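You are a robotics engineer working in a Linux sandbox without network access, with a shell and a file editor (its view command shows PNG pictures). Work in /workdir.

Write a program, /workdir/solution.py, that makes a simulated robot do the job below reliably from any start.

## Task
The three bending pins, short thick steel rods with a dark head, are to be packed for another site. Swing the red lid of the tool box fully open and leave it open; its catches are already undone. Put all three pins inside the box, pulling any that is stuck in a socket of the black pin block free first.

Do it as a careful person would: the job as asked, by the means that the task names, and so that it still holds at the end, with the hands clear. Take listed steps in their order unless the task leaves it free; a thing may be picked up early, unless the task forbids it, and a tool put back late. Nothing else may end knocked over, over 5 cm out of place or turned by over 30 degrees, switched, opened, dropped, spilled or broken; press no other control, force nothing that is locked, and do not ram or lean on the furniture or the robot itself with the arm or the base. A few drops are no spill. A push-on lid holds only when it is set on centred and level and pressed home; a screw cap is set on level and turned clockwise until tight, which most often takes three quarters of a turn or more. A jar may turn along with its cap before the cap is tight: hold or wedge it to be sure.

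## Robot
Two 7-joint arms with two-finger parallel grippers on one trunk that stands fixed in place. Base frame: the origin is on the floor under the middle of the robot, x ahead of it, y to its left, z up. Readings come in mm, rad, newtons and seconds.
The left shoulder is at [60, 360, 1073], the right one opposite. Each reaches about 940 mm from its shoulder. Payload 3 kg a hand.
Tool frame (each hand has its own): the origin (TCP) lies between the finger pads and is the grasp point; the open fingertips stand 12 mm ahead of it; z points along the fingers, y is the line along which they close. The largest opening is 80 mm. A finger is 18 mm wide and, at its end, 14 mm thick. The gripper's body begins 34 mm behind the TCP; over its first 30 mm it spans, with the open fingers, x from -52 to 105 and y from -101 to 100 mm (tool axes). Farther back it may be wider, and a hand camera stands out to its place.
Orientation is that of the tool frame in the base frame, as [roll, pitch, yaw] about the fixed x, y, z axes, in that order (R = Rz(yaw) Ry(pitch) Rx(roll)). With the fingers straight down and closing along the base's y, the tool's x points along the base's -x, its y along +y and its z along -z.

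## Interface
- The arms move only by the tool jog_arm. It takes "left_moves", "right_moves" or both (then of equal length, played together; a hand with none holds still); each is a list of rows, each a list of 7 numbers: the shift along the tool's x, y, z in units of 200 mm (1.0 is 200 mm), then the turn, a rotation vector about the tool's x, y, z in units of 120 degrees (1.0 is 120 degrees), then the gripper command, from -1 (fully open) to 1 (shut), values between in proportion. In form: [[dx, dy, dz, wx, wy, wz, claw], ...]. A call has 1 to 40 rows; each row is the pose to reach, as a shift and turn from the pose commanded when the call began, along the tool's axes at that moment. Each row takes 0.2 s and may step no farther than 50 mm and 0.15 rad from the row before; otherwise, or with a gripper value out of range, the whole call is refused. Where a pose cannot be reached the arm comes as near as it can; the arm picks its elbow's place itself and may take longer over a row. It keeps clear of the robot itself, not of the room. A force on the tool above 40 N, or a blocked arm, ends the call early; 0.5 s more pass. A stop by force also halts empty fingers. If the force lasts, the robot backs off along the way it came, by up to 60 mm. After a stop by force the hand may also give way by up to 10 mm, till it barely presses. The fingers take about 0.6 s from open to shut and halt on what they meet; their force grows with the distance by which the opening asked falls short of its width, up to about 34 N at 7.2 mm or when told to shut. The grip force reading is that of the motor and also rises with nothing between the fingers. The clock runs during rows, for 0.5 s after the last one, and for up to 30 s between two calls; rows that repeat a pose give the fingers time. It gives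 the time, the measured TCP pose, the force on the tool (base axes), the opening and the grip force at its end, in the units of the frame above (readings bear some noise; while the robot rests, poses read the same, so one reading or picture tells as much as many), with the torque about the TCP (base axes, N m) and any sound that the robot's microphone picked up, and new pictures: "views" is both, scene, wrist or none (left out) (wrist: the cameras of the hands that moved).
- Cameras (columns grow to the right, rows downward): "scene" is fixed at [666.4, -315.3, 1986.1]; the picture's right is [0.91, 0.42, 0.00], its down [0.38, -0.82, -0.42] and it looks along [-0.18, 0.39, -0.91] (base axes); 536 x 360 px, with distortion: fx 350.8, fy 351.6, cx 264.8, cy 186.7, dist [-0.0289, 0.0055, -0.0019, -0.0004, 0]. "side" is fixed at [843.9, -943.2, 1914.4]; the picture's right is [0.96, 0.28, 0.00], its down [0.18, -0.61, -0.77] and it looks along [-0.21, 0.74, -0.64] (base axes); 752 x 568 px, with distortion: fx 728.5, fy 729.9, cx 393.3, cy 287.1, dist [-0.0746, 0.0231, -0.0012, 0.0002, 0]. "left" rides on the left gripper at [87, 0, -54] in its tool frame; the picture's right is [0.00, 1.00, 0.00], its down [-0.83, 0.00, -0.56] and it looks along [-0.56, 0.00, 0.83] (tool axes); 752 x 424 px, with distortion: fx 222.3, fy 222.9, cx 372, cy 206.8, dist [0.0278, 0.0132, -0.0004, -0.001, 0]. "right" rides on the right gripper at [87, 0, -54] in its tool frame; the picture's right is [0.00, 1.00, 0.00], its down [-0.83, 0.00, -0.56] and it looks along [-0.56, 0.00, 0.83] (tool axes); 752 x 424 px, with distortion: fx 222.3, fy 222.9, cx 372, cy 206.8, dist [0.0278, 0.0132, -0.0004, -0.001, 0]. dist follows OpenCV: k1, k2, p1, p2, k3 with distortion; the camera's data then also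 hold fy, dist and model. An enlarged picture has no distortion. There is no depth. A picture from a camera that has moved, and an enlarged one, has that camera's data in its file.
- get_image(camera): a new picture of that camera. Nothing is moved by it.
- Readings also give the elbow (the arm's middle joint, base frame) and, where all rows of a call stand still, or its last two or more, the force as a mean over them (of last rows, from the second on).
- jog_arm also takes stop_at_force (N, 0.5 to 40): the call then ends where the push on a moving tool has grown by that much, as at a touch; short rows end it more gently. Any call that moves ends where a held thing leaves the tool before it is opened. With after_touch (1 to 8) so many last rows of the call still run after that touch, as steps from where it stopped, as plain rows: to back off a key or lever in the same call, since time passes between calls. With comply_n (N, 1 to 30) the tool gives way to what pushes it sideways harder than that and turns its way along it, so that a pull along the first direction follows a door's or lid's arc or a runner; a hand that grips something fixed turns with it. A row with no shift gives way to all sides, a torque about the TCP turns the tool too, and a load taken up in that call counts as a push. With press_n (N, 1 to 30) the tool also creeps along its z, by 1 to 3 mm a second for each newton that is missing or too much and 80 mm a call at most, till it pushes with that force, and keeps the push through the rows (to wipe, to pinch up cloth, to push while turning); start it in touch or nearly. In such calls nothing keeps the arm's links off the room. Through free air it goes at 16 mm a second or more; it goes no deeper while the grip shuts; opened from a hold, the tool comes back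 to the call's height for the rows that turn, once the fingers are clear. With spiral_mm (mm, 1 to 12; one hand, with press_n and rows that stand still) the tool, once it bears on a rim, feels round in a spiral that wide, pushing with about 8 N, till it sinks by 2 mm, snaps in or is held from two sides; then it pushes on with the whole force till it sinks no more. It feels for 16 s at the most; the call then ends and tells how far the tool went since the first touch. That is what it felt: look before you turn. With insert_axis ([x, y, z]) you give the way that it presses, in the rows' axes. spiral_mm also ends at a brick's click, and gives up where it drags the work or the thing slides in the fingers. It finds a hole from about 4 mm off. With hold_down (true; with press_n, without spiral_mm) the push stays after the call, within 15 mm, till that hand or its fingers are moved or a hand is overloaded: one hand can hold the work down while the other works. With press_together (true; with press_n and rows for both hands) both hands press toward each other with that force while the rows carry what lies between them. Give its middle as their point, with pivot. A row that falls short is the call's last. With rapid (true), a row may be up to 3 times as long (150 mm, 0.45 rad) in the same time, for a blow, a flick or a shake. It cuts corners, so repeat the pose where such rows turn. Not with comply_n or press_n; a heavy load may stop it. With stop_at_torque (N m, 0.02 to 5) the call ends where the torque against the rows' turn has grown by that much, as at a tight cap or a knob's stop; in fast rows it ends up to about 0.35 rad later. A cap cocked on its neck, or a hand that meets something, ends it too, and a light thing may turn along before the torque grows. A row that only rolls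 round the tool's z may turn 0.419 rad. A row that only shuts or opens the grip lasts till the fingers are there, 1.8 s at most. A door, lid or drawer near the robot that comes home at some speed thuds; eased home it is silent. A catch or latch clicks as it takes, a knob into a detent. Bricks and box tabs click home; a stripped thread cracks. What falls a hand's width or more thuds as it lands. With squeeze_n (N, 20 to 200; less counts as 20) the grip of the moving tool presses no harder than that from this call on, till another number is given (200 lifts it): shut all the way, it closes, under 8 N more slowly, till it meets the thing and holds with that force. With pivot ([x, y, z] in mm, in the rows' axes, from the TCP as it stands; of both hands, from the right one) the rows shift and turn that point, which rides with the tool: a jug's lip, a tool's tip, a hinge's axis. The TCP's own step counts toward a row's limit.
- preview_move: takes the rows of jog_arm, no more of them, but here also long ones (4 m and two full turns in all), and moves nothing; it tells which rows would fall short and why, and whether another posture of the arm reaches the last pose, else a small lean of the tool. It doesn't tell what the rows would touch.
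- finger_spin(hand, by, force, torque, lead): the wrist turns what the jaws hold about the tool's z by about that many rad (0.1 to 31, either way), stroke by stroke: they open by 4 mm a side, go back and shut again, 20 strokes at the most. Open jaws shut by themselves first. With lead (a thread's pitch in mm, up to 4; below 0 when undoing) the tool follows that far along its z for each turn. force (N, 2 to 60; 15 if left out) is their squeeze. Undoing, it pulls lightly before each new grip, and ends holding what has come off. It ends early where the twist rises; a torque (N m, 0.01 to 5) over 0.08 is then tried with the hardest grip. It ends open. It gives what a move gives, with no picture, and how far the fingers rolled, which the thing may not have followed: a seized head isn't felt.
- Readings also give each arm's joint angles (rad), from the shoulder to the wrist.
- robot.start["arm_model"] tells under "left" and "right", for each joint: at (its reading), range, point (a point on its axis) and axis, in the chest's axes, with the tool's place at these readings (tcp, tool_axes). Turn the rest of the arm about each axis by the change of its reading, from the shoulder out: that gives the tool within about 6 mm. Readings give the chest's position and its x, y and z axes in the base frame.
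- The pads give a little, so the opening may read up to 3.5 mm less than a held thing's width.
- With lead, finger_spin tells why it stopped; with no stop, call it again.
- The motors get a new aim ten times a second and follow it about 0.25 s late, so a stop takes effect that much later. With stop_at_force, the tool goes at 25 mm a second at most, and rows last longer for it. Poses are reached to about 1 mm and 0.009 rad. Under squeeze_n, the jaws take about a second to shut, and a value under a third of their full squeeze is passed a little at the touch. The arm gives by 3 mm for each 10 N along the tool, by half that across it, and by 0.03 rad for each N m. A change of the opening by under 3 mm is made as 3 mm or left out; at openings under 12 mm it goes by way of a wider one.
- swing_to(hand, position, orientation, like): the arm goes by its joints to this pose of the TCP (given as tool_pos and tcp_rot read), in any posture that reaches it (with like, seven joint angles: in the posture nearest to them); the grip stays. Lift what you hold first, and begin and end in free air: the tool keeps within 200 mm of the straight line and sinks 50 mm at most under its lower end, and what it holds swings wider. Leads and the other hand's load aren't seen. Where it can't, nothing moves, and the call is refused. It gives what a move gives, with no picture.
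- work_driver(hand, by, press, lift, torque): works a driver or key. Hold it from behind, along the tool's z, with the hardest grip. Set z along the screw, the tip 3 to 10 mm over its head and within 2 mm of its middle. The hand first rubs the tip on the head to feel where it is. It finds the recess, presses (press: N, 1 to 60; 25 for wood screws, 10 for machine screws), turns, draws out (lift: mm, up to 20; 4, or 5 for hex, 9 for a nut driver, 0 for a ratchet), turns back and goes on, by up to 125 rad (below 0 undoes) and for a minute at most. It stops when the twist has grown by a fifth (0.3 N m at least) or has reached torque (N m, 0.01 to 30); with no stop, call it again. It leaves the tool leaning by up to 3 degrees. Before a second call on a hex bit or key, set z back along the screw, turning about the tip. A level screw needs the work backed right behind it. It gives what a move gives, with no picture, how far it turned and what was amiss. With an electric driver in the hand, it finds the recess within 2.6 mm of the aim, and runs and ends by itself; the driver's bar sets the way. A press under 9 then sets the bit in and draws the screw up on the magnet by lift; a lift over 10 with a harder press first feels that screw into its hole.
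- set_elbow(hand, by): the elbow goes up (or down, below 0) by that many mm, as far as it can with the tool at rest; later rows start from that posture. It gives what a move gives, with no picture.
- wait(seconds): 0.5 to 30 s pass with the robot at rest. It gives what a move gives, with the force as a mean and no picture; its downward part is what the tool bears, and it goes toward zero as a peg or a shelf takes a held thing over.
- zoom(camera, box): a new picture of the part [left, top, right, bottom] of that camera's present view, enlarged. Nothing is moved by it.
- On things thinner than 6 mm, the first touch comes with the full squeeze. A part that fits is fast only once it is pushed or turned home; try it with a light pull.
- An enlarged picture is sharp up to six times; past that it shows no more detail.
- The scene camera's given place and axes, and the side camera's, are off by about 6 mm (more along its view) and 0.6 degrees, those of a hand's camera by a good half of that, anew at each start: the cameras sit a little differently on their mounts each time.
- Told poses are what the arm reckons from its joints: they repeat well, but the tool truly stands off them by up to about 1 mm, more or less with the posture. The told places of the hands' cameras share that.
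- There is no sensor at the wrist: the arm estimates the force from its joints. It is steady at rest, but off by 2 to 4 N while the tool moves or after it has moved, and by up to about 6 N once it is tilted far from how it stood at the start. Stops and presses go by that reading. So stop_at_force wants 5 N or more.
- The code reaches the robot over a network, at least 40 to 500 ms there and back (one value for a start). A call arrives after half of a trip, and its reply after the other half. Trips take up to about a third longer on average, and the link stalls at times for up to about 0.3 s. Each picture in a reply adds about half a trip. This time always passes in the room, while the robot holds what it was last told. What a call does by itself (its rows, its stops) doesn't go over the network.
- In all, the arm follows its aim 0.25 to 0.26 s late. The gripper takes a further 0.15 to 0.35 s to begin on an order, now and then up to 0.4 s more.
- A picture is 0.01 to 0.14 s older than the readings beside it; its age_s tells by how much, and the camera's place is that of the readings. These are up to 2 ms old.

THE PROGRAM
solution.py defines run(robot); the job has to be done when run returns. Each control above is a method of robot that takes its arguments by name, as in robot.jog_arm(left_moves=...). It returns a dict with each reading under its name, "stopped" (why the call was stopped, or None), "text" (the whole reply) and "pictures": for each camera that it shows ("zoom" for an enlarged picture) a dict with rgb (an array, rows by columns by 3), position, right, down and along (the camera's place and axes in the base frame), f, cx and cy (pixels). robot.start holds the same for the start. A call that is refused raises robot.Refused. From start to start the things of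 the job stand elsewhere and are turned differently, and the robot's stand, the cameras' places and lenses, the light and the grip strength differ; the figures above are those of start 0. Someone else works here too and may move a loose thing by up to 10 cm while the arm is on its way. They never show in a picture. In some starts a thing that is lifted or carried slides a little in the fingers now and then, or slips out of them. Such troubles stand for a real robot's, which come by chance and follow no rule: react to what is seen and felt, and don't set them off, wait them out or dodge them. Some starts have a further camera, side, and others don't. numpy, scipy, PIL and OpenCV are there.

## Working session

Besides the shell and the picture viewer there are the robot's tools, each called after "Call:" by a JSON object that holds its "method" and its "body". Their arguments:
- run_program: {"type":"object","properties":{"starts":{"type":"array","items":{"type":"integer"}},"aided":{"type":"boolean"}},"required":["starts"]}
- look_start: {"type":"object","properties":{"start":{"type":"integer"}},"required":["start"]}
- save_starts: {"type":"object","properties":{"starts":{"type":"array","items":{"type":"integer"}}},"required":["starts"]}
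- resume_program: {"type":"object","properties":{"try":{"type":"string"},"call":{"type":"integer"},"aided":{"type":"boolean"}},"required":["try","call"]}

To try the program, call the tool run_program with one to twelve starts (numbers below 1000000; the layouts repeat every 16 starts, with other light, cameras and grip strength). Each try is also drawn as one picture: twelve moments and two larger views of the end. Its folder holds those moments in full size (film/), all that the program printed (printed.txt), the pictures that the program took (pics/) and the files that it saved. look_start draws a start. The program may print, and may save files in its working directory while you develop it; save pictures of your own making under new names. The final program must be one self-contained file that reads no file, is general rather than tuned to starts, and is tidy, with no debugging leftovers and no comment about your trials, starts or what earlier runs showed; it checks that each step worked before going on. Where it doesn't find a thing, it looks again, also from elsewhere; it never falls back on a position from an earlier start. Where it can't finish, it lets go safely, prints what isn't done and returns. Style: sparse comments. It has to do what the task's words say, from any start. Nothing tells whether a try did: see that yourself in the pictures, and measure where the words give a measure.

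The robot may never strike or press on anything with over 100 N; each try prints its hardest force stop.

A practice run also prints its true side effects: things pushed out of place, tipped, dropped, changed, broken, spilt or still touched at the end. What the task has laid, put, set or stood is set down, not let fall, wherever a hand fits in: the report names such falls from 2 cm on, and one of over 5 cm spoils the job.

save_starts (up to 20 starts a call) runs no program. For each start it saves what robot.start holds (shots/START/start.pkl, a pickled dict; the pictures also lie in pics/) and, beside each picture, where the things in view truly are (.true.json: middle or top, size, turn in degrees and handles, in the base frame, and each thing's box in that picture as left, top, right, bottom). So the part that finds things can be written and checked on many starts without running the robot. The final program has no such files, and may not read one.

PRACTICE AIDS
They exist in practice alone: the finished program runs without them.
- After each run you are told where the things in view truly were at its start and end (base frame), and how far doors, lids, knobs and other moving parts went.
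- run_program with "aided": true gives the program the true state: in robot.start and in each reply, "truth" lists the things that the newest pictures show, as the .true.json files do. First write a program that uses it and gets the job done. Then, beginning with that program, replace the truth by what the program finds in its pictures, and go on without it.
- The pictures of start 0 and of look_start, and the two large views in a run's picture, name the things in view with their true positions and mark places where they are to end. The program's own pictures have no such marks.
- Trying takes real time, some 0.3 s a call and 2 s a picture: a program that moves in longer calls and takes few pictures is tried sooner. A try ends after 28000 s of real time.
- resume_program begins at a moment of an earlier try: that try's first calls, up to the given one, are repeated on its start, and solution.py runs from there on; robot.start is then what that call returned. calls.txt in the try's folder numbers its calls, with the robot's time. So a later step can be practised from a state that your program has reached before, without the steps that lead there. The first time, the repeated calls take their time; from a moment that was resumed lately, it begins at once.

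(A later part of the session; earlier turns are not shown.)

```bash
cd /workdir; cat dev/p1_kin.py dev/p2_opts.py
```

```text
class Chain:
    """Kinematics of one arm, for many postures at once, and its shape as spheres."""

    def __init__(self, start, side):
        model = start["arm_model"][side]
        chest = np.array(start["chest axes"]).T
        place = np.array(start["chest position"])
        self.mirror = 1 if side == "right" else -1
        self.rest = np.array(model["at"])
        self.low, self.high = np.array(model["range"]).T
        self.point = np.array(model["point"]) @ chest.T + place
        self.axis = unit(model["axis"]) @ chest.T
        self.tcp = chest @ model["tcp"] + place
        self.tool = Rotation.from_matrix(chest @ np.array(model["tool_axes"]).T).as_matrix()
        self.cross = np.array([np.cross(np.eye(3), a) for a in self.axis])
        self.arm_spheres = self._arm_spheres()

    def _arm_spheres(self):
        shoulder, _, upper, elbow, wrist = self.point[:5]
        forearm = self.axis[4] * np.sign(self.axis[4] @ (elbow - wrist))
        inner = self.axis[5] * self.mirror
        spheres = [(2, shoulder + (upper - shoulder) * t, 62) for t in (0.3, 0.55, 0.8)]
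        spheres += [(3, elbow + self.axis[3] * s, 62) for s in (-50, 0, 50)]
        spheres += [(4, wrist + forearm * t, 58) for t in (0, 160, 210, 260, 310)]
        spheres += [(4, wrist + forearm * t + inner * s, r)
                    for t, s, r in ((0, 50, 55), (0, 88, 45), (50, 90, 42), (100, 85, 42), (150, 55, 48))]
        spheres += [(5, self.tcp - self.tool[:, 2] * t, r) for t, r in ((165, 46), (205, 52), (245, 46))]
        return [np.array(column) for column in zip(*spheres)]

    def hand_spheres(self, opening, load=()):
        """Rows of x, y, z, radius in the tool frame; the fingers and the load come last."""
        body = [(0, y, -54, 21) for y in np.linspace(-81, 81, 10)]
        body += [(0, y, -84, 25) for y in np.linspace(-77, 77, 7)]
        body += [(0, 0, -120, 45), (-34, 0, -56, 20), (-34, 0, -86, 20), (93, 0, -62, 21), (62, 0, -82, 12)]
        body += [(t, -t * self.mirror, -120, r) for t, r in ((30, 34), (55, 28))]
        ends = [(0, s * (opening / 2 + y), z, r)
                for s in (-1, 1) for y, z, r in ((6, 3, 9), (9, -10, 10), (14, -24, 12))]
        return np.array(body + ends + list(load), float), len(body)

    def links(self, postures):
        angle = (postures - self.rest)[..., None, None]
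        R = np.eye(3) + np.sin(angle) * self.cross + (1 - np.cos(angle)) * (self.cross @ self.cross)
        t = self.point - (R @ self.point[:, :, None])[..., 0]
        for i in range(1, 7):
            t[:, i] = t[:, i - 1] + (R[:, i - 1] @ t[:, i, :, None])[..., 0]
            R[:, i] = R[:, i - 1] @ R[:, i]
        return R, t

    def forward(self, postures):
        R, t = self.links(np.atleast_2d(postures))
        return R[:, 6] @ self.tcp + t[:, 6], R[:, 6] @ self.tool

    def solve(self, postures, place, frame, rounds):
        """Least-motion steps toward the poses; gives the postures and whether they got there."""
        for _ in range(rounds):
            R, t = self.links(postures)
            tcp = R[:, 6] @ self.tcp + t[:, 6]
            D = frame @ (R[:, 6] @ self.tool).transpose(0, 2, 1)
            spin = (D[:, [2, 0, 1], [1, 2, 0]] - D[:, [1, 2, 0], [2, 0, 1]]) / 2
            angle = np.arctan2(np.linalg.norm(spin, axis=1), (np.trace(D, axis1=1, axis2=2) - 1) / 2)
            error = np.hstack([(place - tcp) / 300, unit(spin + 1e-12) * angle[:, None]])
            axis = (R @ self.axis[:, :, None])[..., 0]
            lever = tcp[:, None] - (R @ self.point[:, :, None])[..., 0] - t
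            J = np.concatenate([np.cross(axis, lever) / 300, axis], 2)
            step = (J @ np.linalg.solve(J.transpose(0, 2, 1) @ J + 1e-3 * np.eye(6), error[..., None]))[..., 0]
            step /= np.maximum(1, np.abs(step).max(1, keepdims=True) / 0.5)
            postures = np.clip(postures + step, self.low, self.high)
        return postures, np.linalg.norm(error, axis=1) < 4e-3

    def seeds(self, place, frame, rng):
        """Varied elbow-up postures that point the arm and the hand roughly the right way."""
        n = len(place)
        offset = place - self.point[0]
        bearing = np.arctan2(offset[:, 1], offset[:, 0]) * self.mirror
        swivel = rng.uniform(-1.5, 1.5, n)
        postures = np.column_stack([bearing - 0.8 * swivel, rng.uniform(0.1, 0.8, n), swivel, rng.uniform(1.1, 2, n),
                                    -0.5 * swivel, rng.uniform(1, 1.8, n), np.zeros(n)])
        side = np.einsum("nij,ni->nj", self.forward(postures)[1], frame[:, :, 0])
        middle = (self.low[6] + self.high[6]) / 2 + rng.uniform(-0.7, 0.7, n)
        twist = np.arctan2(side[:, 1], side[:, 0]) * self.mirror
        postures[:, 6] = (twist - middle + np.pi) % (2 * np.pi) - np.pi + middle
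        return np.clip(postures, self.low, self.high)

    def joint_room(self, postures):
        room = np.minimum(postures - self.low, self.high - postures).min(1)
        return np.minimum(room, postures[:, 3] - 0.55)  # the arm is straight near 0.47

    def spheres(self, postures, hand):
        R, t = self.links(postures)
        link, centre, radius = self.arm_spheres
        arm = (R[:, link] @ centre[:, :, None])[..., 0] + t[:, link]
        tool = (hand[:, :3] @ self.tool.T + self.tcp) @ R[:, 6].transpose(0, 2, 1) + t[:, 6, None]
        return np.concatenate([arm, tool], 1), np.concatenate([radius + 12, hand[:, 3]])


@dataclass
class Room:
    """What one arm has to keep clear of. The fingers and their load may come down to the bench."""
    bench: float
    solids: list
    other_arm: tuple

    def clearance(self, chain, postures, hand, with_fingers=True):
        shape, n_body = hand
        centres, radii = chain.spheres(postures, shape if with_fingers else shape[:n_body])
        gaps = distance_to(centres, self.solids) - radii
        n = len(chain.arm_spheres[0]) + n_body
        gaps[:, :n] = np.minimum(gaps[:, :n], centres[:, :n, 2] - radii[:n] - self.bench - FLOOR)
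        others, other_radii = self.other_arm
        square = (centres ** 2).sum(-1)[..., None] - 2 * centres @ others.T + (others ** 2).sum(-1)
        apart = (np.sqrt(np.maximum(square, 0)) - other_radii).min(-1) - radii - 20
        return np.minimum(gaps, apart).min(1)


@dataclass
class Plan:
    score: float
    gap: float
    poses: list
    postures: np.ndarray
    note: object


def best_plans(chain, options, rooms, hand, rng, now, with_fingers=True, tries=12, keep=8):
    """Ranks options (cost, poses, note), each followed from several first postures."""
    steps = len(options[0][1])
    rooms = rooms if isinstance(rooms, list) else [rooms] * steps
    places = np.array([[p for p, _ in poses] for _, poses, _ in options])
    frames = np.array([[R for _, R in poses] for _, poses, _ in options])
    which = np.repeat(np.arange(len(options)), tries)
    postures = chain.seeds(places[which, 0], frames[which, 0], rng)
    postures[::tries] = now
    path = np.zeros((len(which), 0, 7))
    gap = np.full(len(which), WANTED_GAP)
    slack = np.full(len(which), 0.3)
    for k in range(steps):
        postures, reached = chain.solve(postures, places[which, k], frames[which, k], 5 if k else 18)
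        slack = np.minimum(slack, chain.joint_room(postures))
        good = reached & (slack > 0.08)
        if good.any():
            gap[good] = np.minimum(gap[good], rooms[k].clearance(chain, postures[good], hand, with_fingers))
        good &= gap > 1
        path = np.concatenate([path, postures[:, None]], 1)[good]
        which, postures, gap, slack = which[good], postures[good], gap[good], slack[good]
        if not good.any():
            return []
    cost = np.array([option[0] for option in options])[which]
    elbow = chain.spheres(path[:, 0], hand[0])[0][:, 4, 2] - chain.point[0, 2]
    score = (25 * np.sqrt(gap / WANTED_GAP) + 30 * slack - cost - np.abs(path[:, 0] - now).sum(1) * 0.6
             - np.abs(path[:, :, 2]).max(1) * 2 - np.maximum(0, 170 - elbow) * 0.1)
    return [Plan(score[i], gap[i], options[which[i]][1], path[i], options[which[i]][2])
            for i in np.argsort(-score)[:keep]]


TAB_GRIP = TAB + [2.0, 0, 0]
PAD_CORNER = np.array([4.0, 0.0, 7.0])
NECK, HEAD = 28.0, 9.0
APPROACH_OPENING, RELEASE_OPENING = 42.0, 30.0
PIN_SPACING = 46.0


@dataclass
class Grip:
    """A pin in the pads: its end on the camera's side lies reach from the TCP and dips by slope."""
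    slope: float
    reach: float
    head_first: bool = False

    def load(self):
        way = np.array([np.cos(self.slope), 0, np.sin(self.slope)])
        return [(*(way * t), 12) for t in np.linspace(self.reach - PIN_LENGTH + 10, self.reach - 10, 6)]

    def laid(self, spot, yaw):
        way = heading(yaw)
        end = spot + way * self.reach + Z * 11
        return Pin(end, -way) if self.head_first else Pin(end - way * PIN_LENGTH, way)


def backed_off(pose, distance):
    return pose[0] - pose[1][:, 2] * distance, pose[1]


def raised(pose, height):
    return pose[0] + Z * height, pose[1]


def lid_swing(box, first_lean, last_lean, side, steps):
    """The pads pinch the tab's two ends with their leading corner, and the tab swivels between them."""
    poses = []
    for t in np.linspace(0, 1, steps):
        lean = first_lean + (last_lean - first_lean) * t
        frame = hand_frame(box.yaw + (np.pi if side > 0 else 0), lean * side)
        grip = replace(box, lid=t * LID_OPEN).on_lid(TAB_GRIP)
        poses.append((grip - frame @ (PAD_CORNER * [side, 1, 1]), frame))
    return poses


def lid_options(box):
    options = []
    for side, leans in ((1, (22, 30, 40)), (-1, (32, 40, 48))):
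        for first in leans:
            for last in (60, 45, 30, 15, 0, -15):
                note = first * DEG, last * DEG, side
                swing = lid_swing(box, *note, 9)
                poses = [backed_off(swing[0], 90)] + swing + [backed_off(swing[-1], 40)]
                options.append((abs(first - 30) * 0.1 + abs(last - 5) * 0.1 + (side < 0) * 3, poses, note))
    return options


def pick_options(pin):
    """Poses: above, close above, grip, half lifted, lifted."""
    options = []
    if pin.upright:
        for yaw in np.arange(0, 360, 15) * DEG:
            for length, lean in ((NECK, 15), (NECK, 25), (NECK, 35), (NECK, 45), (HEAD, 20), (HEAD, 35)):
                grip = pin.at(length), hand_frame(yaw, -lean * DEG)
                poses = [backed_off(grip, 80), backed_off(grip, 40), grip, raised(grip, 30), raised(grip, 55)]
                options.append((abs(lean - 25) * 0.15 + (length == HEAD) * 9, poses,
                                Grip((90 - lean) * DEG, PIN_LENGTH - length)))
        return options
    along = np.arctan2(pin.way[1], pin.way[0])
    for head_first in (False, True):
        for pitch in (0, 10, 20):
            for roll in (0, -12, 12):
                for reach in (60, 72, 50):
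                    middle = pin.at(reach if head_first else PIN_LENGTH - reach)
                    grip = (middle + Z * (3 + 0.14 * pitch + 0.3 * abs(roll)),
                            hand_frame(along + np.pi * head_first, pitch * DEG, roll * DEG))
                    poses = [raised(grip, 110), raised(grip, 45), grip, raised(grip, 20), raised(grip, 50)]
                    options.append((pitch * 0.15 + abs(roll) * 0.6 + abs(reach - 60) * 0.15, poses,
                                    Grip(pitch * DEG, reach, head_first)))
    return options


def lay_poses(spot, yaw, roll, grip, height):
    """Lowers a held pin from over height till it lies level with the TCP over spot.

    A steep pin is set down on its end and swivels in the pads as the hand sinks.
    """
    if grip.slope < 25 * DEG:
        pitch = max(grip.slope, 0)
        end = spot + Z * (FINGERTIP + 2.5 + 8 * pitch + 18 * abs(roll)), hand_frame(yaw, pitch, roll)
        return [raised(end, h) for h in (height + 45, *np.linspace(height * 0.8, 20, 4), 10, 0)]
    first = min(grip.slope, 48 * DEG)
    poses = []
    for t in np.linspace(0, 1, 5):
        dip = first + (3 * DEG - first) * t
        place = spot + heading(yaw) * grip.reach * (1 - np.cos(dip)) * 0.5
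        place = place + Z * (grip.reach * np.sin(dip) + SHAFT_RADIUS * np.cos(dip) + 18 * abs(roll) * t)
        poses.append((place, hand_frame(yaw, (grip.slope - first) * (1 - t), roll)))
    return [raised(poses[0], height + 35), raised(poses[0], height / 2 + 10)] + poses


def gap_between(a, b):
    along = np.linspace(0, PIN_LENGTH, 12)[:, None]
    return np.linalg.norm(a.at(along)[:, None, :2] - b.at(along)[None, :, :2], axis=2).min()


def box_options(box, grip, packed, shoulder):
    """Places across the box, filled from the end nearest to the arm."""
    near = np.sign(box.local(shoulder)[1])
    options = []
    for y in np.linspace(-86, 86, 23):
        for way in (1, -1):
            for skew, roll in ((0, 0), (0, -10), (0, 10), (-20, 0), (20, 0)):
                yaw = box.yaw + (way < 0) * np.pi + skew * DEG
                spot = box.on_body([-28 * way, y, FLOOR])
                laid = grip.laid(spot, yaw)
                if all(gap_between(laid, pin) >= PIN_SPACING for pin in packed):
                    cost = (86 - y * near) * 0.06 + abs(roll) * 0.5 + abs(skew) * 0.3
                    options.append((cost, lay_poses(spot, yaw, roll * DEG, grip, RIM), laid))
    return options


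def look_options(target, yaws, distance, elevations=(67, 55, 78)):
    """Hand poses whose camera has the target well clear of the fingers. yaws: (cost, yaw)."""
    options = []
    for cost, yaw in yaws:
        for rank, elevation in enumerate(np.array(elevations) * DEG):
            for scale in (1.0, 0.85, 1.15):
                frame = hand_frame(yaw, elevation - 67 * DEG)
                camera = target + distance * scale * (heading(yaw) * np.cos(elevation) + Z * np.sin(elevation))
                options.append((cost + 2 * rank + 15 * abs(scale - 1), [(camera - frame @ CAMERA, frame)], None))
    return options
```

```bash
cd /workdir; cat dev/p3_arm.py dev/p5_job.py
```

```text
class Arm:
    """Moves one arm and keeps its latest readings."""

    def __init__(self, rig, side):
        self.rig, self.side = rig, side
        self.chain = Chain(rig.robot.start, side)
        self.aim = self.pose
        self.claw = -1.0

    def reading(self, name):
        return np.array(self.rig.reply[f"{self.side}_{name}"], float)

    @property
    def pose(self):
        return self.reading("tool_pos"), Rotation.from_euler("xyz", self.reading("tcp_rot")).as_matrix()

    @property
    def posture(self):
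        return self.reading("joint angles")

    @property
    def opening(self):
        return float(self.reading("opening"))

    def jog(self, poses, step=30.0, **options):
        """Goes through the poses in straight lines; tells whether it got to the last one."""
        path, last = [], self.aim
        for pose in poses:
            angle = Rotation.from_matrix(last[1].T @ pose[1]).magnitude()
            n = int(max(np.linalg.norm(pose[0] - last[0]) / step, angle / min(0.12, step / 100))) + 1
            path += [blend(last, pose, (k + 1) / n) for k in range(n)]
            last = pose
        for first in range(0, len(path), 40):
            part = path[first:first + 40]
            place, frame = self.aim
            rows = [[*((p - place) @ frame / 200).tolist(),
                     *(Rotation.from_matrix(frame.T @ R).as_rotvec() / (120 * DEG)).tolist(), self.claw]
                    for p, R in part]
            self.rig.reply = self.rig.robot.jog_arm(**{f"{self.side}_moves": rows}, **options)
            self.aim = part[-1]
            if self.rig.reply["stopped"] or not self.is_at(self.aim, 12, 0.08):
                self.aim = self.pose
                return False
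        return True

    def is_at(self, pose, distance, angle):
        place, frame = self.pose
        return (np.linalg.norm(place - pose[0]) < distance
                and Rotation.from_matrix(frame.T @ pose[1]).magnitude() < angle)

    def set_fingers(self, opening, **options):
        self.claw = float(np.clip(1 - opening / 40, -1, 1))
        self.jog([self.aim] * 5, **options)

    def swing(self, posture):
        place, frame = (value[0] for value in self.chain.forward(posture))
        try:
            self.rig.reply = self.rig.robot.swing_to(
                hand=self.side, position=place.tolist(), like=posture.tolist(),
                orientation=Rotation.from_matrix(frame).as_euler("xyz").tolist())
        except self.rig.robot.Refused as why:
            raise Trouble(f"the {self.side} arm cannot swing there: {why}") from None
        self.aim = place, frame
        if self.rig.reply["stopped"] or not self.is_at(self.aim, 12, 0.08):
            self.aim = self.pose
            raise Trouble(f"the {self.side} arm was stopped on its way")

    def route(self, goal, room, hand, rng):
        """Postures in short hops along a clear way to the goal, by two raised corners if need be."""
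        chain, now, n = self.chain, self.posture, 240
        share = np.sort(rng.choice([0, 0, 0.25, 0.5, 0.75, 1, 1], (n, 2)), axis=1)
        corners = now + (goal - now) * share.reshape(-1, 1)
        place, frame = chain.forward(corners)
        size = np.repeat(np.linspace(0, 1, n) ** 0.7, 2)[:, None]
        shift = rng.uniform([-260, -170, 0], [60, 170, 330], (2 * n, 3)) * size
        corners = chain.solve(corners, place + shift, frame, 12)[0].reshape(n, 2, 7)
        ways = [[now, goal]] + [[now, a, b, goal] for a, b in corners]
        ends = room.clearance(chain, np.array([now, goal]), hand)
        for wanted in (14, 6):
            for way in ways:
                hops = []
                for a, b in zip(way, way[1:]):
                    change = np.abs((b - a) * [1, 1, 1, 1, 0.7, 0.7, 0.4]).max()
                    if change > 0.004:
                        hops += list(np.linspace(a, b, int(change / 0.55) + 2)[1:])
                stops = [now] + hops
                fine = np.vstack([now] + [np.linspace(a, b, 13)[1:] for a, b in zip(stops, stops[1:])])
                from_ends = np.abs(fine[:, None] - [now, goal]).max(2)
                needed = np.minimum(wanted, (ends - 1 + 40 * from_ends).min(1))
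                if (room.clearance(chain, fine, hand) >= needed).all() and \
                        (chain.joint_room(fine) > min(0.05, chain.joint_room(fine[:1])[0] - 0.01)).all():
                    return hops
        return None


class Job:
    def __init__(self, robot):
        self.robot, self.reply = robot, robot.start
        self.rng = np.random.default_rng(1)
        self.arms = [Arm(self, "right"), Arm(self, "left")]
        self.box = self.block = None
        self.loose, self.packed = [], []
        self.parked = set()

    # Getting about

    def other(self, arm):
        return self.arms[1 - self.arms.index(arm)]

    def room(self, arm, box=None, without=None, alone=False):
        solids = [solid([-90, 0, 1200], [110, 45, 500])]
        things = [box or self.box, self.block] + [pin for pin in self.loose if pin is not without]
        for thing in things:
            solids += thing.solids() if thing else []
        farthest = max([700] + [c[0] + np.abs(axes[0]) @ half for c, axes, half in solids])
        solids.append(solid([farthest + 620, 0, 1200], [500, 2000, 1000]))
        other = self.other(arm)
        centres, radii = other.chain.spheres(other.posture[None], other.chain.hand_spheres(80)[0])
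        return Room(BENCH, solids, (centres[0] + Z * 5000 * alone, radii))

    def plans(self, arm, options, rooms, opening, **how):
        if not options:
            return []
        return best_plans(arm.chain, options, rooms, arm.chain.hand_spheres(opening), self.rng, arm.posture, **how)

    def travel(self, arm, plans, grip=None):
        """Swings to the first posture of the best plan that has a clear way, and gives that plan."""
        hand = arm.chain.hand_spheres(arm.opening, grip.load() if grip else ())
        room = self.room(arm)
        for plan in plans:
            hops = arm.route(plan.postures[0], room, hand, self.rng)
            if hops is None:
                continue
            self.parked.discard(arm)
            for hop in hops:
                arm.swing(hop)
                if grip:
                    self.check_hold(arm)
            return plan
        raise Trouble(f"the {arm.side} arm has no clear way")

    def park(self, arm):
        if arm in self.parked:
            return
        place = np.array([280.0, -470.0 * arm.chain.mirror, 1380.0])
        options = [(0, [(place, hand_frame(yaw * DEG))], None) for yaw in range(0, 360, 45)]
        self.travel(arm, self.plans(arm, options, self.room(arm), 80))
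        self.parked.add(arm)

    def nearest_arms(self, point):
        return sorted(self.arms, key=lambda arm: np.linalg.norm(arm.chain.point[0] - point))

    def look(self, options, arms):
        for arm in arms:
            if self.plans(arm, options, self.room(arm, alone=True), 80):
                self.park(self.other(arm))
                self.travel(arm, self.plans(arm, options, self.room(arm), 80))
                return self.eyes.view(arm)
        raise Trouble("no arm can look there")

    def look_at_box(self, arms=None):
        box = self.box
        opened = box.lid > 0
        yaws = [(abs(k) * 0.1, box.yaw + k * DEG) for k in (0, -25, 25, -50, 50)]
        yaws += [(cost + 6 + 10 * opened, yaw + np.pi) for cost, yaw in yaws]
        target = box.on_body([-20, 0, RIM] if opened else [20, 0, LID_TOP])
        options = look_options(target, yaws, 360 if opened else 280)
        return self.look(options, arms or self.nearest_arms(box.origin))

    # Finding things

    def find_box(self):
        self.box = self.eyes.spot_box()
        for attempt in range(4):
            if self.box:
                box = self.eyes.fit_box([self.look_at_box()], self.box)
                if box:
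                    self.box = box
                    return
            self.box = self.eyes.spot_box([self.look_over_bench(attempt + 2)]) or self.box
        raise Trouble("the tool box was not found")

    def look_over_bench(self, number):
        x, y, yaw = SURVEY[number % len(SURVEY)]
        target = np.array([x, y, BENCH])
        yaws = [(abs(k) * 0.15, (yaw + k) * DEG) for k in (0, -20, 20, -45, 45)]
        return self.look(look_options(target, yaws, 430), self.nearest_arms(target))

    def find_pins(self):
        views = []
        for number in range(len(SURVEY)):
            try:
                views.append(self.look_over_bench(number))
            except Trouble:
                continue
            if len(views) >= 3:
                self.block, self.loose = self.eyes.find_pins(views, self.box, self.block)
                if len(self.loose) + len(self.packed) >= 3:
                    return

    # The lid

    def lid_plans(self, arm, **how):
        angles = [0, *np.linspace(0, LID_OPEN, 9), LID_OPEN]
        rooms = [self.room(arm, replace(self.box, lid=angle), **how) for angle in angles]
        return self.plans(arm, lid_options(self.box), rooms, 80, with_fingers=False, tries=24)

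    def open_lid(self):
        choices = [(plans[0].score, arm) for arm in self.arms if (plans := self.lid_plans(arm, alone=True))]
        if not choices:
            raise Trouble("neither arm can swing the lid")
        arm = max(choices, key=lambda choice: choice[0])[1]
        self.park(self.other(arm))
        arm.set_fingers(80)
        plan = self.travel(arm, self.lid_plans(arm))
        try:
            for distance in (60, 0):
                box = self.eyes.fit_box([self.eyes.view(arm)], self.box, close=True)
                if box is None or np.linalg.norm(box.on_lid(TAB) - self.box.on_lid(TAB)) > 15:
                    raise Trouble("the tab is not where it was")
                self.box = box
                swing = lid_swing(box, *plan.note, 36)
                if not arm.jog([backed_off(swing[0], max(distance, 30)), backed_off(swing[0], distance)],
                               10, stop_at_force=10):
                    raise Trouble("the hand met something on its way to the tab")
            arm.set_fingers(0, squeeze_n=20)
            for first in range(1, len(swing), 7):
                if abs(arm.opening - 2 * TAB_HALF[1]) > 5:
                    raise Trouble("the tab is not in the fingers")
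                if not arm.jog(swing[first:first + 7], 13, stop_at_force=25):
                    arm.jog(swing[first::-1], 13, stop_at_force=25)
                    raise Trouble("the lid did not follow")
            self.box = replace(box, lid=LID_OPEN)
        finally:
            arm.set_fingers(80)
            arm.jog([backed_off(arm.aim, 40 if self.box.lid else 90)], stop_at_force=20)

    # The pins

    def check_hold(self, arm):
        if not 14 < arm.opening < 29:
            raise Trouble("the pin is not in the fingers")

    def pick_plans(self, arm, pin, **how):
        return self.plans(arm, pick_options(pin), self.room(arm, without=pin, **how), APPROACH_OPENING)

    def box_plans(self, arm, grip, **how):
        options = box_options(self.box, grip, self.packed, arm.chain.point[0])
        return self.plans(arm, options, self.room(arm, **how), RELEASE_OPENING, tries=8)

    def relay_plans(self, arm, grip, pin):
        """Places on the bench from which the other arm can take the pin."""
        other = self.other(arm)
        places = []
        for spot in self.eyes.free_spots(self.box, self.loose):
            for yaw in np.arange(0, 360, 45) * DEG:
                laid = grip.laid(spot - heading(yaw) * (grip.reach - PIN_LENGTH / 2), yaw)
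                places.append((spot - heading(yaw) * (grip.reach - PIN_LENGTH / 2), yaw, laid))
        options = [(0, pick_options(laid)[0][1], k) for k, (_, _, laid) in enumerate(places)]
        takes = self.plans(other, options, self.room(other, without=pin, alone=True), APPROACH_OPENING,
                           tries=4, keep=200)
        scores = {plan.note: plan.score for plan in takes[::-1]}
        options = [(-score, lay_poses(*places[k][:2], 0, grip, 50), places[k][2]) for k, score in scores.items()]
        return self.plans(arm, options, self.room(arm, without=pin, alone=True), RELEASE_OPENING)

    def choose_move(self):
        """The easiest pin, the arm for it, and whether that arm can take it all the way."""
        choices = []
        for arm in self.arms:
            picks = [(plans[0], pin) for pin in self.loose if (plans := self.pick_plans(arm, pin, alone=True))]
            if picks:
                plan, pin = max(picks, key=lambda pick: pick[0].score)
                lays = self.box_plans(arm, plan.note, alone=True)
                direct = bool(lays) and lays[0].gap > 7
                if direct or self.relay_plans(arm, plan.note, pin):
                    choices.append((plan.score + 100 * direct, arm, pin, direct))
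                elif lays:
                    choices.append((plan.score - 100, arm, pin, True))
        if not choices:
            raise Trouble("no pin can be taken to the box")
        return max(choices, key=lambda choice: choice[0])[1:]

    def pick(self, arm, pin):
        self.park(self.other(arm))
        arm.set_fingers(APPROACH_OPENING)
        plan = self.travel(arm, self.pick_plans(arm, pin))
        poses, shift = plan.poses, np.zeros(3)
        try:
            for stage in (1, 2):
                seen = self.eyes.refind_pin(self.eyes.view(arm), pin, self.block)
                if seen is None or np.linalg.norm(seen.middle - pin.middle) > 15 or seen.way @ pin.way < 0.985:
                    raise Trouble("the pin is not where it was")
                shift = seen.middle - pin.middle
                way = [(place + shift, frame) for place, frame in poses[1:stage + 1]]
                if not arm.jog(way, 10, stop_at_force=12):
                    raise Trouble("the hand met something on its way to the pin")
            arm.set_fingers(0, squeeze_n=200)
            self.check_hold(arm)
            self.lift(arm, [(place + shift, frame) for place, frame in poses[2:]], pin)
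            self.check_hold(arm)
        except Trouble:
            arm.set_fingers(APPROACH_OPENING)
            arm.jog([(poses[0][0] + shift, poses[0][1])], stop_at_force=20)
            raise
        self.loose = [p for p in self.loose if p is not pin]
        return plan.note

    def lift(self, arm, poses, pin):
        if arm.jog(poses[1:], 6, stop_at_force=36):
            return
        raise Trouble("the pin did not come free")

    def lay(self, arm, plans, grip):
        plan = self.travel(arm, plans, grip)
        self.eyes.view(arm)
        done = arm.jog(plan.poses[1:], 8, stop_at_force=25)
        self.check_hold(arm)
        if not done:
            arm.jog([plan.poses[0]], stop_at_force=25)
            raise Trouble("the pin met something on its way down")
        arm.set_fingers(RELEASE_OPENING)
        arm.jog([raised(arm.aim, plan.poses[0][0][2] - arm.aim[0][2])], stop_at_force=20)
        self.eyes.view(arm)
        return plan.note

    def move_pin(self):
        arm, pin, direct = self.choose_move()
        grip = self.pick(arm, pin)
        if direct:
            self.packed.append(self.lay(arm, self.box_plans(arm, grip), grip))
        else:
            self.loose.append(self.lay(arm, self.relay_plans(arm, grip, None), grip))

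    def take_stock(self):
        view = self.look_at_box()
        box = self.eyes.fit_box([view], self.box)
        if box is None:
            self.find_box()
            view = self.look_at_box()
        else:
            self.box = box
        self.packed = self.eyes.pins_in_box([view], self.box) if self.box.lid else []

    def do(self):
        self.find_box()
        self.find_pins()
        for _ in range(14):
            try:
                if not self.box.lid:
                    self.open_lid()
                    self.take_stock()
                elif len(self.packed) < 3:
                    self.move_pin()
                else:
                    self.take_stock()
                    if len(self.packed) >= 3 and self.box.lid:
                        break
            except Trouble as trouble:
                print("trouble:", trouble)
                self.take_stock()
                self.find_pins()
        for arm in self.arms:
            self.park(arm)


SURVEY = [(620, -330, 180), (640, -200, -90), (600, -60, 180), (560, 200, 180), (560, -520, 180), (560, 450, 180)]


def run(robot):
    Job(robot).do()
```

```bash
cd /workdir; cat dev/p4a_view.py dev/p4b_find.py
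```

```text
def ramp(values, zero, one):
    return np.clip((values - zero) / (one - zero), 0, 1)


def tints(rgb):
    """Red over green and green over blue as log ratios, and the brightness."""
    rgb = rgb.astype(np.float32)
    logs = np.log(cv2.GaussianBlur(rgb, (0, 0), 0.6) + 4)
    return logs[..., 0] - logs[..., 1], logs[..., 1] - logs[..., 2], rgb.max(2)


def wood_colour(rgb):
    colours = np.stack(tints(rgb), -1).reshape(-1, 3)
    red, warm, value = colours.T
    wooden = (red > 0) & (red < 0.28) & (warm > 0.13) & (warm < 0.38) & (value > 70)
    return np.median(colours[wooden], axis=0) if wooden.mean() > 0.01 else np.array([0.12, 0.22, 165])


def first_hit(origin, points, solids):
    """Where the lines of sight enter a solid, as a share of the way to the points."""
    first = np.full(points.shape[:-1], np.inf)
    for centre, axes, half in solids:
        start, way = (origin - centre) @ axes, (points - origin) @ axes + 1e-9
        a, b = (-half - start) / way, (half - start) / way
        near, far = np.minimum(a, b).max(-1), np.maximum(a, b).min(-1)
        first = np.where((near < far) & (far > 0), np.minimum(first, near), first)
    return first


class View:
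    """A picture with its camera, and how red, dark and wooden each pixel looks."""

    def __init__(self, picture, wood):
        self.axes = np.column_stack([picture[name] for name in ("right", "down", "along")])
        self.place = np.array(picture["position"], float)
        self.focal = np.array([picture["f"], picture.get("fy", picture["f"])])
        self.centre = np.array([picture["cx"], picture["cy"]])
        self.dist = np.array(picture.get("dist", np.zeros(5)), float)
        self.size = np.array(picture["rgb"].shape[1::-1])
        self.opening = None
        red, warm, value = tints(picture["rgb"])
        red, warm, value = red - wood[0], warm - wood[1], value / wood[2]
        wooden = ramp(warm, -0.15, -0.04) * ramp(warm, 0.3, 0.2) * ramp(red, 0.4, 0.25) * ramp(value, 0.25, 0.45)
        self.maps = {"red": ramp(red, 0.2, 0.75) * ramp(warm - 0.3 * red, 0.1, -0.05),
                     "dark": ramp(value, 0.75, 0.3), "wood": wooden, "not wood": 1 - wooden,
                     "light": np.log(value + 0.05)}

    def project(self, points):
        """Pixels of the points, and which of them are in the picture and clear of the fingers."""
        local = (points - self.place) @ self.axes
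        x, y = np.clip(np.moveaxis(local[..., :2] / np.maximum(local[..., 2:], 1), -1, 0), -3, 3)
        k1, k2, p1, p2, k3 = self.dist
        r = x * x + y * y
        gain = 1 + r * (k1 + r * (k2 + r * k3))
        pixels = self.centre + self.focal * np.stack([x * gain + 2 * p1 * x * y + p2 * (r + 2 * x * x),
                                                      y * gain + 2 * p2 * x * y + p1 * (r + 2 * y * y)], -1)
        seen = (local[..., 2] > 20) & (r < 4) & (pixels > 1).all(-1) & (pixels < self.size - 2).all(-1)
        if self.opening is not None:
            beside = np.abs(x) * 93 - self.opening / 2
            seen &= (y < 0.27) | (y < 0.78) & ((beside < -6) | (beside > 85 * y - 4))
        return pixels, seen

    def sample(self, name, points):
        pixels, seen = self.project(points)
        values = ndimage.map_coordinates(self.maps[name], np.moveaxis(pixels[..., ::-1], -1, 0),
                                         order=1, mode="nearest")
        return values, seen

    def on_level(self, pixels, height):
        lens = np.array([[self.focal[0], 0, self.centre[0]], [0, self.focal[1], self.centre[1]], [0, 0, 1]])
        flat = cv2.undistortPoints(np.asarray(pixels, float).reshape(-1, 1, 2), lens, self.dist)[:, 0]
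        rays = flat @ self.axes[:, :2].T + self.axes[:, 2]
        return self.place + rays * ((height - self.place[2]) / np.minimum(rays[:, 2], -0.05))[:, None]

    def along(self, corners, inside, spacing):
        """Points along a line of corners, with the normals that point away from inside as seen here."""
        edges = np.diff(corners, axis=0)
        ends = np.concatenate([[0], np.cumsum(np.linalg.norm(edges, axis=1))])
        marks = np.arange(spacing / 2, ends[-1], spacing)
        k = np.searchsorted(ends, marks) - 1
        points = corners[k] + unit(edges[k]) * (marks - ends[k])[:, None]
        normals = unit(np.cross(edges[k], points - self.place) + 1e-9)
        return points, normals * np.sign(((points - inside) * normals).sum(1, keepdims=True))

    def outline(self, cloud, spacing):
        """The rim of a convex part, as seen here."""
        middle = cloud.mean(0)
        toward = unit(middle - self.place)
        side = unit(np.cross(toward, [0.6, 0.8, 0.01]))
        local = (cloud - self.place) @ np.column_stack([side, np.cross(toward, side), toward])
        flat = 1000 * local[:, :2] / np.maximum(local[:, 2:], 5)
        hull = cv2.convexHull(flat.astype(np.float32), returnPoints=False).ravel()
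        return self.along(cloud[np.append(hull, hull[0])], middle, spacing)

    def contrasts(self, name, points, normals, reach, blur, screens=()):
        """How strongly a look ends at 41 offsets along each normal, within twice reach; and which are seen."""
        offsets = np.linspace(-2.8, 2.8, 57)[:, None] * reach
        values, seen = self.sample(name, points[:, None] + normals[:, None] * offsets)
        width = 10 * blur / reach
        fall = ndimage.gaussian_filter1d(values, width, order=1, mode="nearest") * width * -2.5
        seen = ndimage.minimum_filter1d(seen, 5) & (first_hit(self.place, points, screens) > 1)[:, None]
        return (np.clip(fall, 0, 1) * seen)[:, 8:-8], seen[:, 28]


def fit(views, thing, reach, shifts=(X, Y), turns=(Z,), screens=()):
    """Moves a thing till its outline lies on the pictures' edges; gives it and the share that does."""
    count = len(shifts) + len(turns)
    steps = {4: 5, 5: 3}.get(count, 8)
    grid = np.stack(np.meshgrid(*[np.linspace(-1, 1, 2 * steps + 1)] * count), -1).reshape(-1, count)
    while True:
        blur = max(0.8 * reach / steps, 0.8)
        rows = [(*view.contrasts(name, points, normals, reach, blur, screens), points, normals)
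                for view in views for name, (points, normals) in thing.edges(view)]
        contrasts, seen, points, normals = (np.concatenate(column) for column in zip(*rows))
        if seen.sum() < 8:
            return thing, 0.0
        contrasts, points, normals = contrasts[seen], points[seen], normals[seen]
        radius = np.linalg.norm(points - thing.middle, axis=1).max()
        moves = np.array([[*way, 0, 0, 0] for way in shifts] + [[0, 0, 0, *axis / radius] for axis in turns])
        levers = np.hstack([normals, np.cross(points - thing.middle, normals)]) @ moves.T
        score = -0.002 * len(points) * (grid ** 2).sum(1)
        for lever, contrast in zip(levers, contrasts):
            score += np.interp(grid @ lever, np.linspace(-2, 2, 41), contrast)
        motion = reach * grid[score.argmax()] @ moves
        thing = thing.moved(motion[:3], motion[3:])
        if reach < 2.1:
            return thing, float((contrasts.max(1) > 0.2).mean())
        reach = max(2, reach * min(0.55, 2.2 / steps))


@dataclass
class Pads:
    """The edges of the dark pads against the pale fingers, which show where a hand's camera really sits."""
    middle: np.ndarray
    frame: np.ndarray
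    opening: float

    def moved(self, shift, spin):
        return Pads(self.middle + shift, turn(spin, 1) @ self.frame, self.opening)

    def edges(self, view):
        for side in (-1, 1):
            corners = self.middle + (PAD_EDGE + Y * self.opening / 2) * [1, side, 1] @ self.frame.T
            yield "dark", view.along(corners, corners.mean(0), 1.0)


class HandCamera:
    """Places a hand's pictures by the tool's pose and by what they show of the pads."""

    def __init__(self, picture):
        self.wood = wood_colour(picture["rgb"])
        self.mounts = []

    def view(self, picture, pose, opening):
        place, frame = pose
        view = View(picture, self.wood)
        if opening > 70:
            pads, _ = fit([view], Pads(place, frame, opening), 12, view.axes.T, ())
            pads, share = fit([view], pads, 2, view.axes.T, [view.axes[:, 2]])
            if share > 0.8:
                self.mounts.append(np.vstack([view.place - pads.middle, view.axes.T]) @ pads.frame)
        if self.mounts:
            mount = np.median(self.mounts, axis=0) @ frame.T
            view.place, view.axes = place + mount[0], mount[1:].T
        view.opening = opening
        return view


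class TopView:
    """What several pictures show of one level, on a grid. Patterns are rows of look, weight and area."""
    STEP = 3.0

    def __init__(self, views, centre, half, screens=(), yaw=0.0):
        x, y = np.meshgrid(*[np.arange(-h, h + 1, self.STEP) for h in half], indexing="ij")
        self.points, self.yaw = centre + np.stack([x, y, 0 * x], -1) @ turn(Z, yaw).T, yaw
        self.views, self.weights, self.layers = views, [], {}
        for view in views:
            seen = view.project(self.points)[1] & (first_hit(view.place, self.points, screens) > 1)
            distance = np.linalg.norm(self.points - view.place, axis=-1)
            self.weights.append(seen * ((view.place[2] - centre[2]) / distance) ** 3 * 400 / distance)
        self.known = sum(self.weights) > 0

    def layer(self, name):
        """The mean look in each cell, and a half where no picture shows it."""
        if name not in self.layers:
            total = sum(view.sample(name, self.points)[0] * w for view, w in zip(self.views, self.weights))
            self.layers[name] = ((total + 5e-7) / (sum(self.weights) + 1e-6)).astype(np.float32)
        return self.layers[name]

    def search(self, pattern, angles, count, apart):
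        """The best places for a pattern: score, point and heading."""
        x, y = np.mgrid[-36:37, -36:37] * self.STEP
        best, bearing = np.full(self.known.shape, -np.inf), np.zeros(self.known.shape)
        for angle in angles:
            along, across = x * np.cos(angle) + y * np.sin(angle), np.abs(y * np.cos(angle) - x * np.sin(angle))
            kernels = {}
            for name, weight, start, end, inner, outer in pattern:
                area = ramp(np.minimum(along - start, end - along), -1.5, 1.5) * (across >= inner) \
                    * ramp(outer - across, -1.5, 1.5)
                kernels[name] = kernels.get(name, 0) + weight * area / area.sum()
            score = sum(cv2.filter2D(self.layer(name) - 0.5, -1, kernel, borderType=cv2.BORDER_CONSTANT)
                        for name, kernel in kernels.items())
            bearing[score > best] = angle
            best = np.maximum(best, score)
        found = []
        for _ in range(count):
            cell = np.unravel_index(best.argmax(), best.shape)
            found.append((best[cell], self.points[cell], self.yaw + bearing[cell]))
            offset = (self.points - self.points[cell]) @ turn(Z, found[-1][2])
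            best[(np.abs(offset[..., :2]) < apart).all(-1)] = -np.inf
        return found


BLOCK_PATTERN = [("dark", 1, -68, 68, 0, 20), ("wood", 0.6, -75, 75, 45, 60),
                 ("wood", 0.2, 88, 104, 0, 25), ("wood", 0.2, -104, -88, 0, 25)]
PIN_PATTERN = [("wood", -1, -40, 54, 0, 6), ("wood", 1, -55, 55, 14, 22), ("wood", 0.3, 64, 74, 0, 8),
               ("dark", 0.8, -55, -44, 0, 8), ("dark", -0.3, -35, 54, 0, 6)]
PACKED_PATTERN = [("light", 1, -46, 46, 0, 7), ("light", -1, -46, 46, 12, 19)]
BENCH_MIDDLE, BENCH_HALF = np.array([650.0, 0.0, 0.0]), (400, 750)


def mean_look(views, name, points, screens=()):
    """The mean look of the points in each picture that shows most of them."""
    looks = []
    for view in views:
        values, seen = view.sample(name, points)
        seen &= first_hit(view.place, points, screens) > 1
        if seen.mean() > 0.6:
            looks.append(values[seen].mean())
    return looks


def tab_evidence(views, box):
    """Above 0 where the pictures show a tab at this lid's front, below 0 where they show none."""
    x, y = np.meshgrid(np.arange(107, 122, 2.0), [-70, -60, -50, -24, -8, 8, 24, 50, 60, 70])
    points = box.on_lid(np.stack([x, y, 0 * x + TAB[2]], -1))
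    total = 0.0
    for view in views:
        red, seen = view.sample("red", points)
        front, _, height = box.local(view.place) - TAB
        if seen.all() and -0.1 * height < front < 2 * height:
            total += (red[3:7].mean(0) - red[np.r_[:3, 7:10]].mean(0)).max() - 0.25
    return total


def spot_box(views, bench):
    """The box, shut or open, from the largest red patch; None if no lid fits it."""
    found = []
    for lid in (0.0, LID_OPEN):
        middle = Box(np.zeros(3), 0.0, lid).on_lid(Z * (LID_TOP - 15))
        top = TopView(views, BENCH_MIDDLE + Z * (bench + middle[2]), BENCH_HALF)
        labels, count = ndimage.label(top.layer("red") > 0.6)
        if not count:
            continue
        patch = top.points[labels == 1 + np.bincount(labels.ravel())[1:].argmax()]
        centre, (length, width), angle = cv2.minAreaRect(patch[:, :2].astype(np.float32))
        for yaw in (angle + 90 * (length > width) + np.array([0, 180])) * DEG:
            origin = np.array([*centre, bench]) - heading(yaw) * middle[0]
            box, share = fit(views, Box(origin, yaw, lid), 60)
            found.append((share, box))
    share, box = max(found, key=lambda item: item[0], default=(0, None))
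    if share < 0.45:
        return None
    if box.lid:
        return box
    return max(box, box.moved(np.zeros(3), Z * np.pi), key=lambda way: tab_evidence(views, way))


def spot_block(views, box):
    screens = box.solids() + [box.body()]
    top = TopView(views, BENCH_MIDDLE + Z * (box.origin[2] + 12), BENCH_HALF, screens)
    found = []
    for score, place, yaw in top.search(BLOCK_PATTERN, np.arange(0, 180, 10) * DEG, 4, 60):
        block, share = fit(views, Block(place - Z * 12, yaw), 20, screens=screens)
        found.append((score + 2 * share, block))
    score, block = max(found, key=lambda item: item[0])
    return block if score > 1.3 else None


def head_look(views, pin, screens):
    return mean_look(views, "dark", rod(pin.at(3), pin.at(HEAD_LENGTH - 3), 5), screens)


def standing_pins(views, box, block):
    """A socket holds a pin if every picture is dark where its head would be."""
    pins = [Pin(socket + Z * (BLOCK_PLATE + PIN_LENGTH), -Z) for socket in block.sockets()]
    return [pin for pin in pins if min(head_look(views, pin, box.solids()), default=0) > 0.4]


def lying_pins(views, screens, centre, half):
    found = []
    for score, place, yaw in TopView(views, centre, half, screens).search(
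            PIN_PATTERN, np.arange(0, 360, 7.5) * DEG, 5, (70, 16)):
        if score > 0.55:
            guess = Pin(place - heading(yaw) * PIN_LENGTH / 2, heading(yaw))
            pin, share = fit(views, guess, 8, screens=screens)
            found.append((score, share, np.mean(head_look(views, pin, screens) or 0), pin))
    return found


def packed_pins(views, box):
    top = TopView(views, box.on_body(Z * (FLOOR + 14)), np.array(BOX_HALF) - WALL - 3, box.solids(), box.yaw)
    top.layers["light"] = np.where(top.known, top.layer("light") - np.median(top.layer("light")) + 0.5, 0.5)
    return [(score, Pin(place - heading(yaw) * PIN_LENGTH / 2 - Z * 3, heading(yaw)))
            for score, place, yaw in top.search(PACKED_PATTERN, np.arange(0, 180, 5) * DEG, 5, (85, 15))]
```

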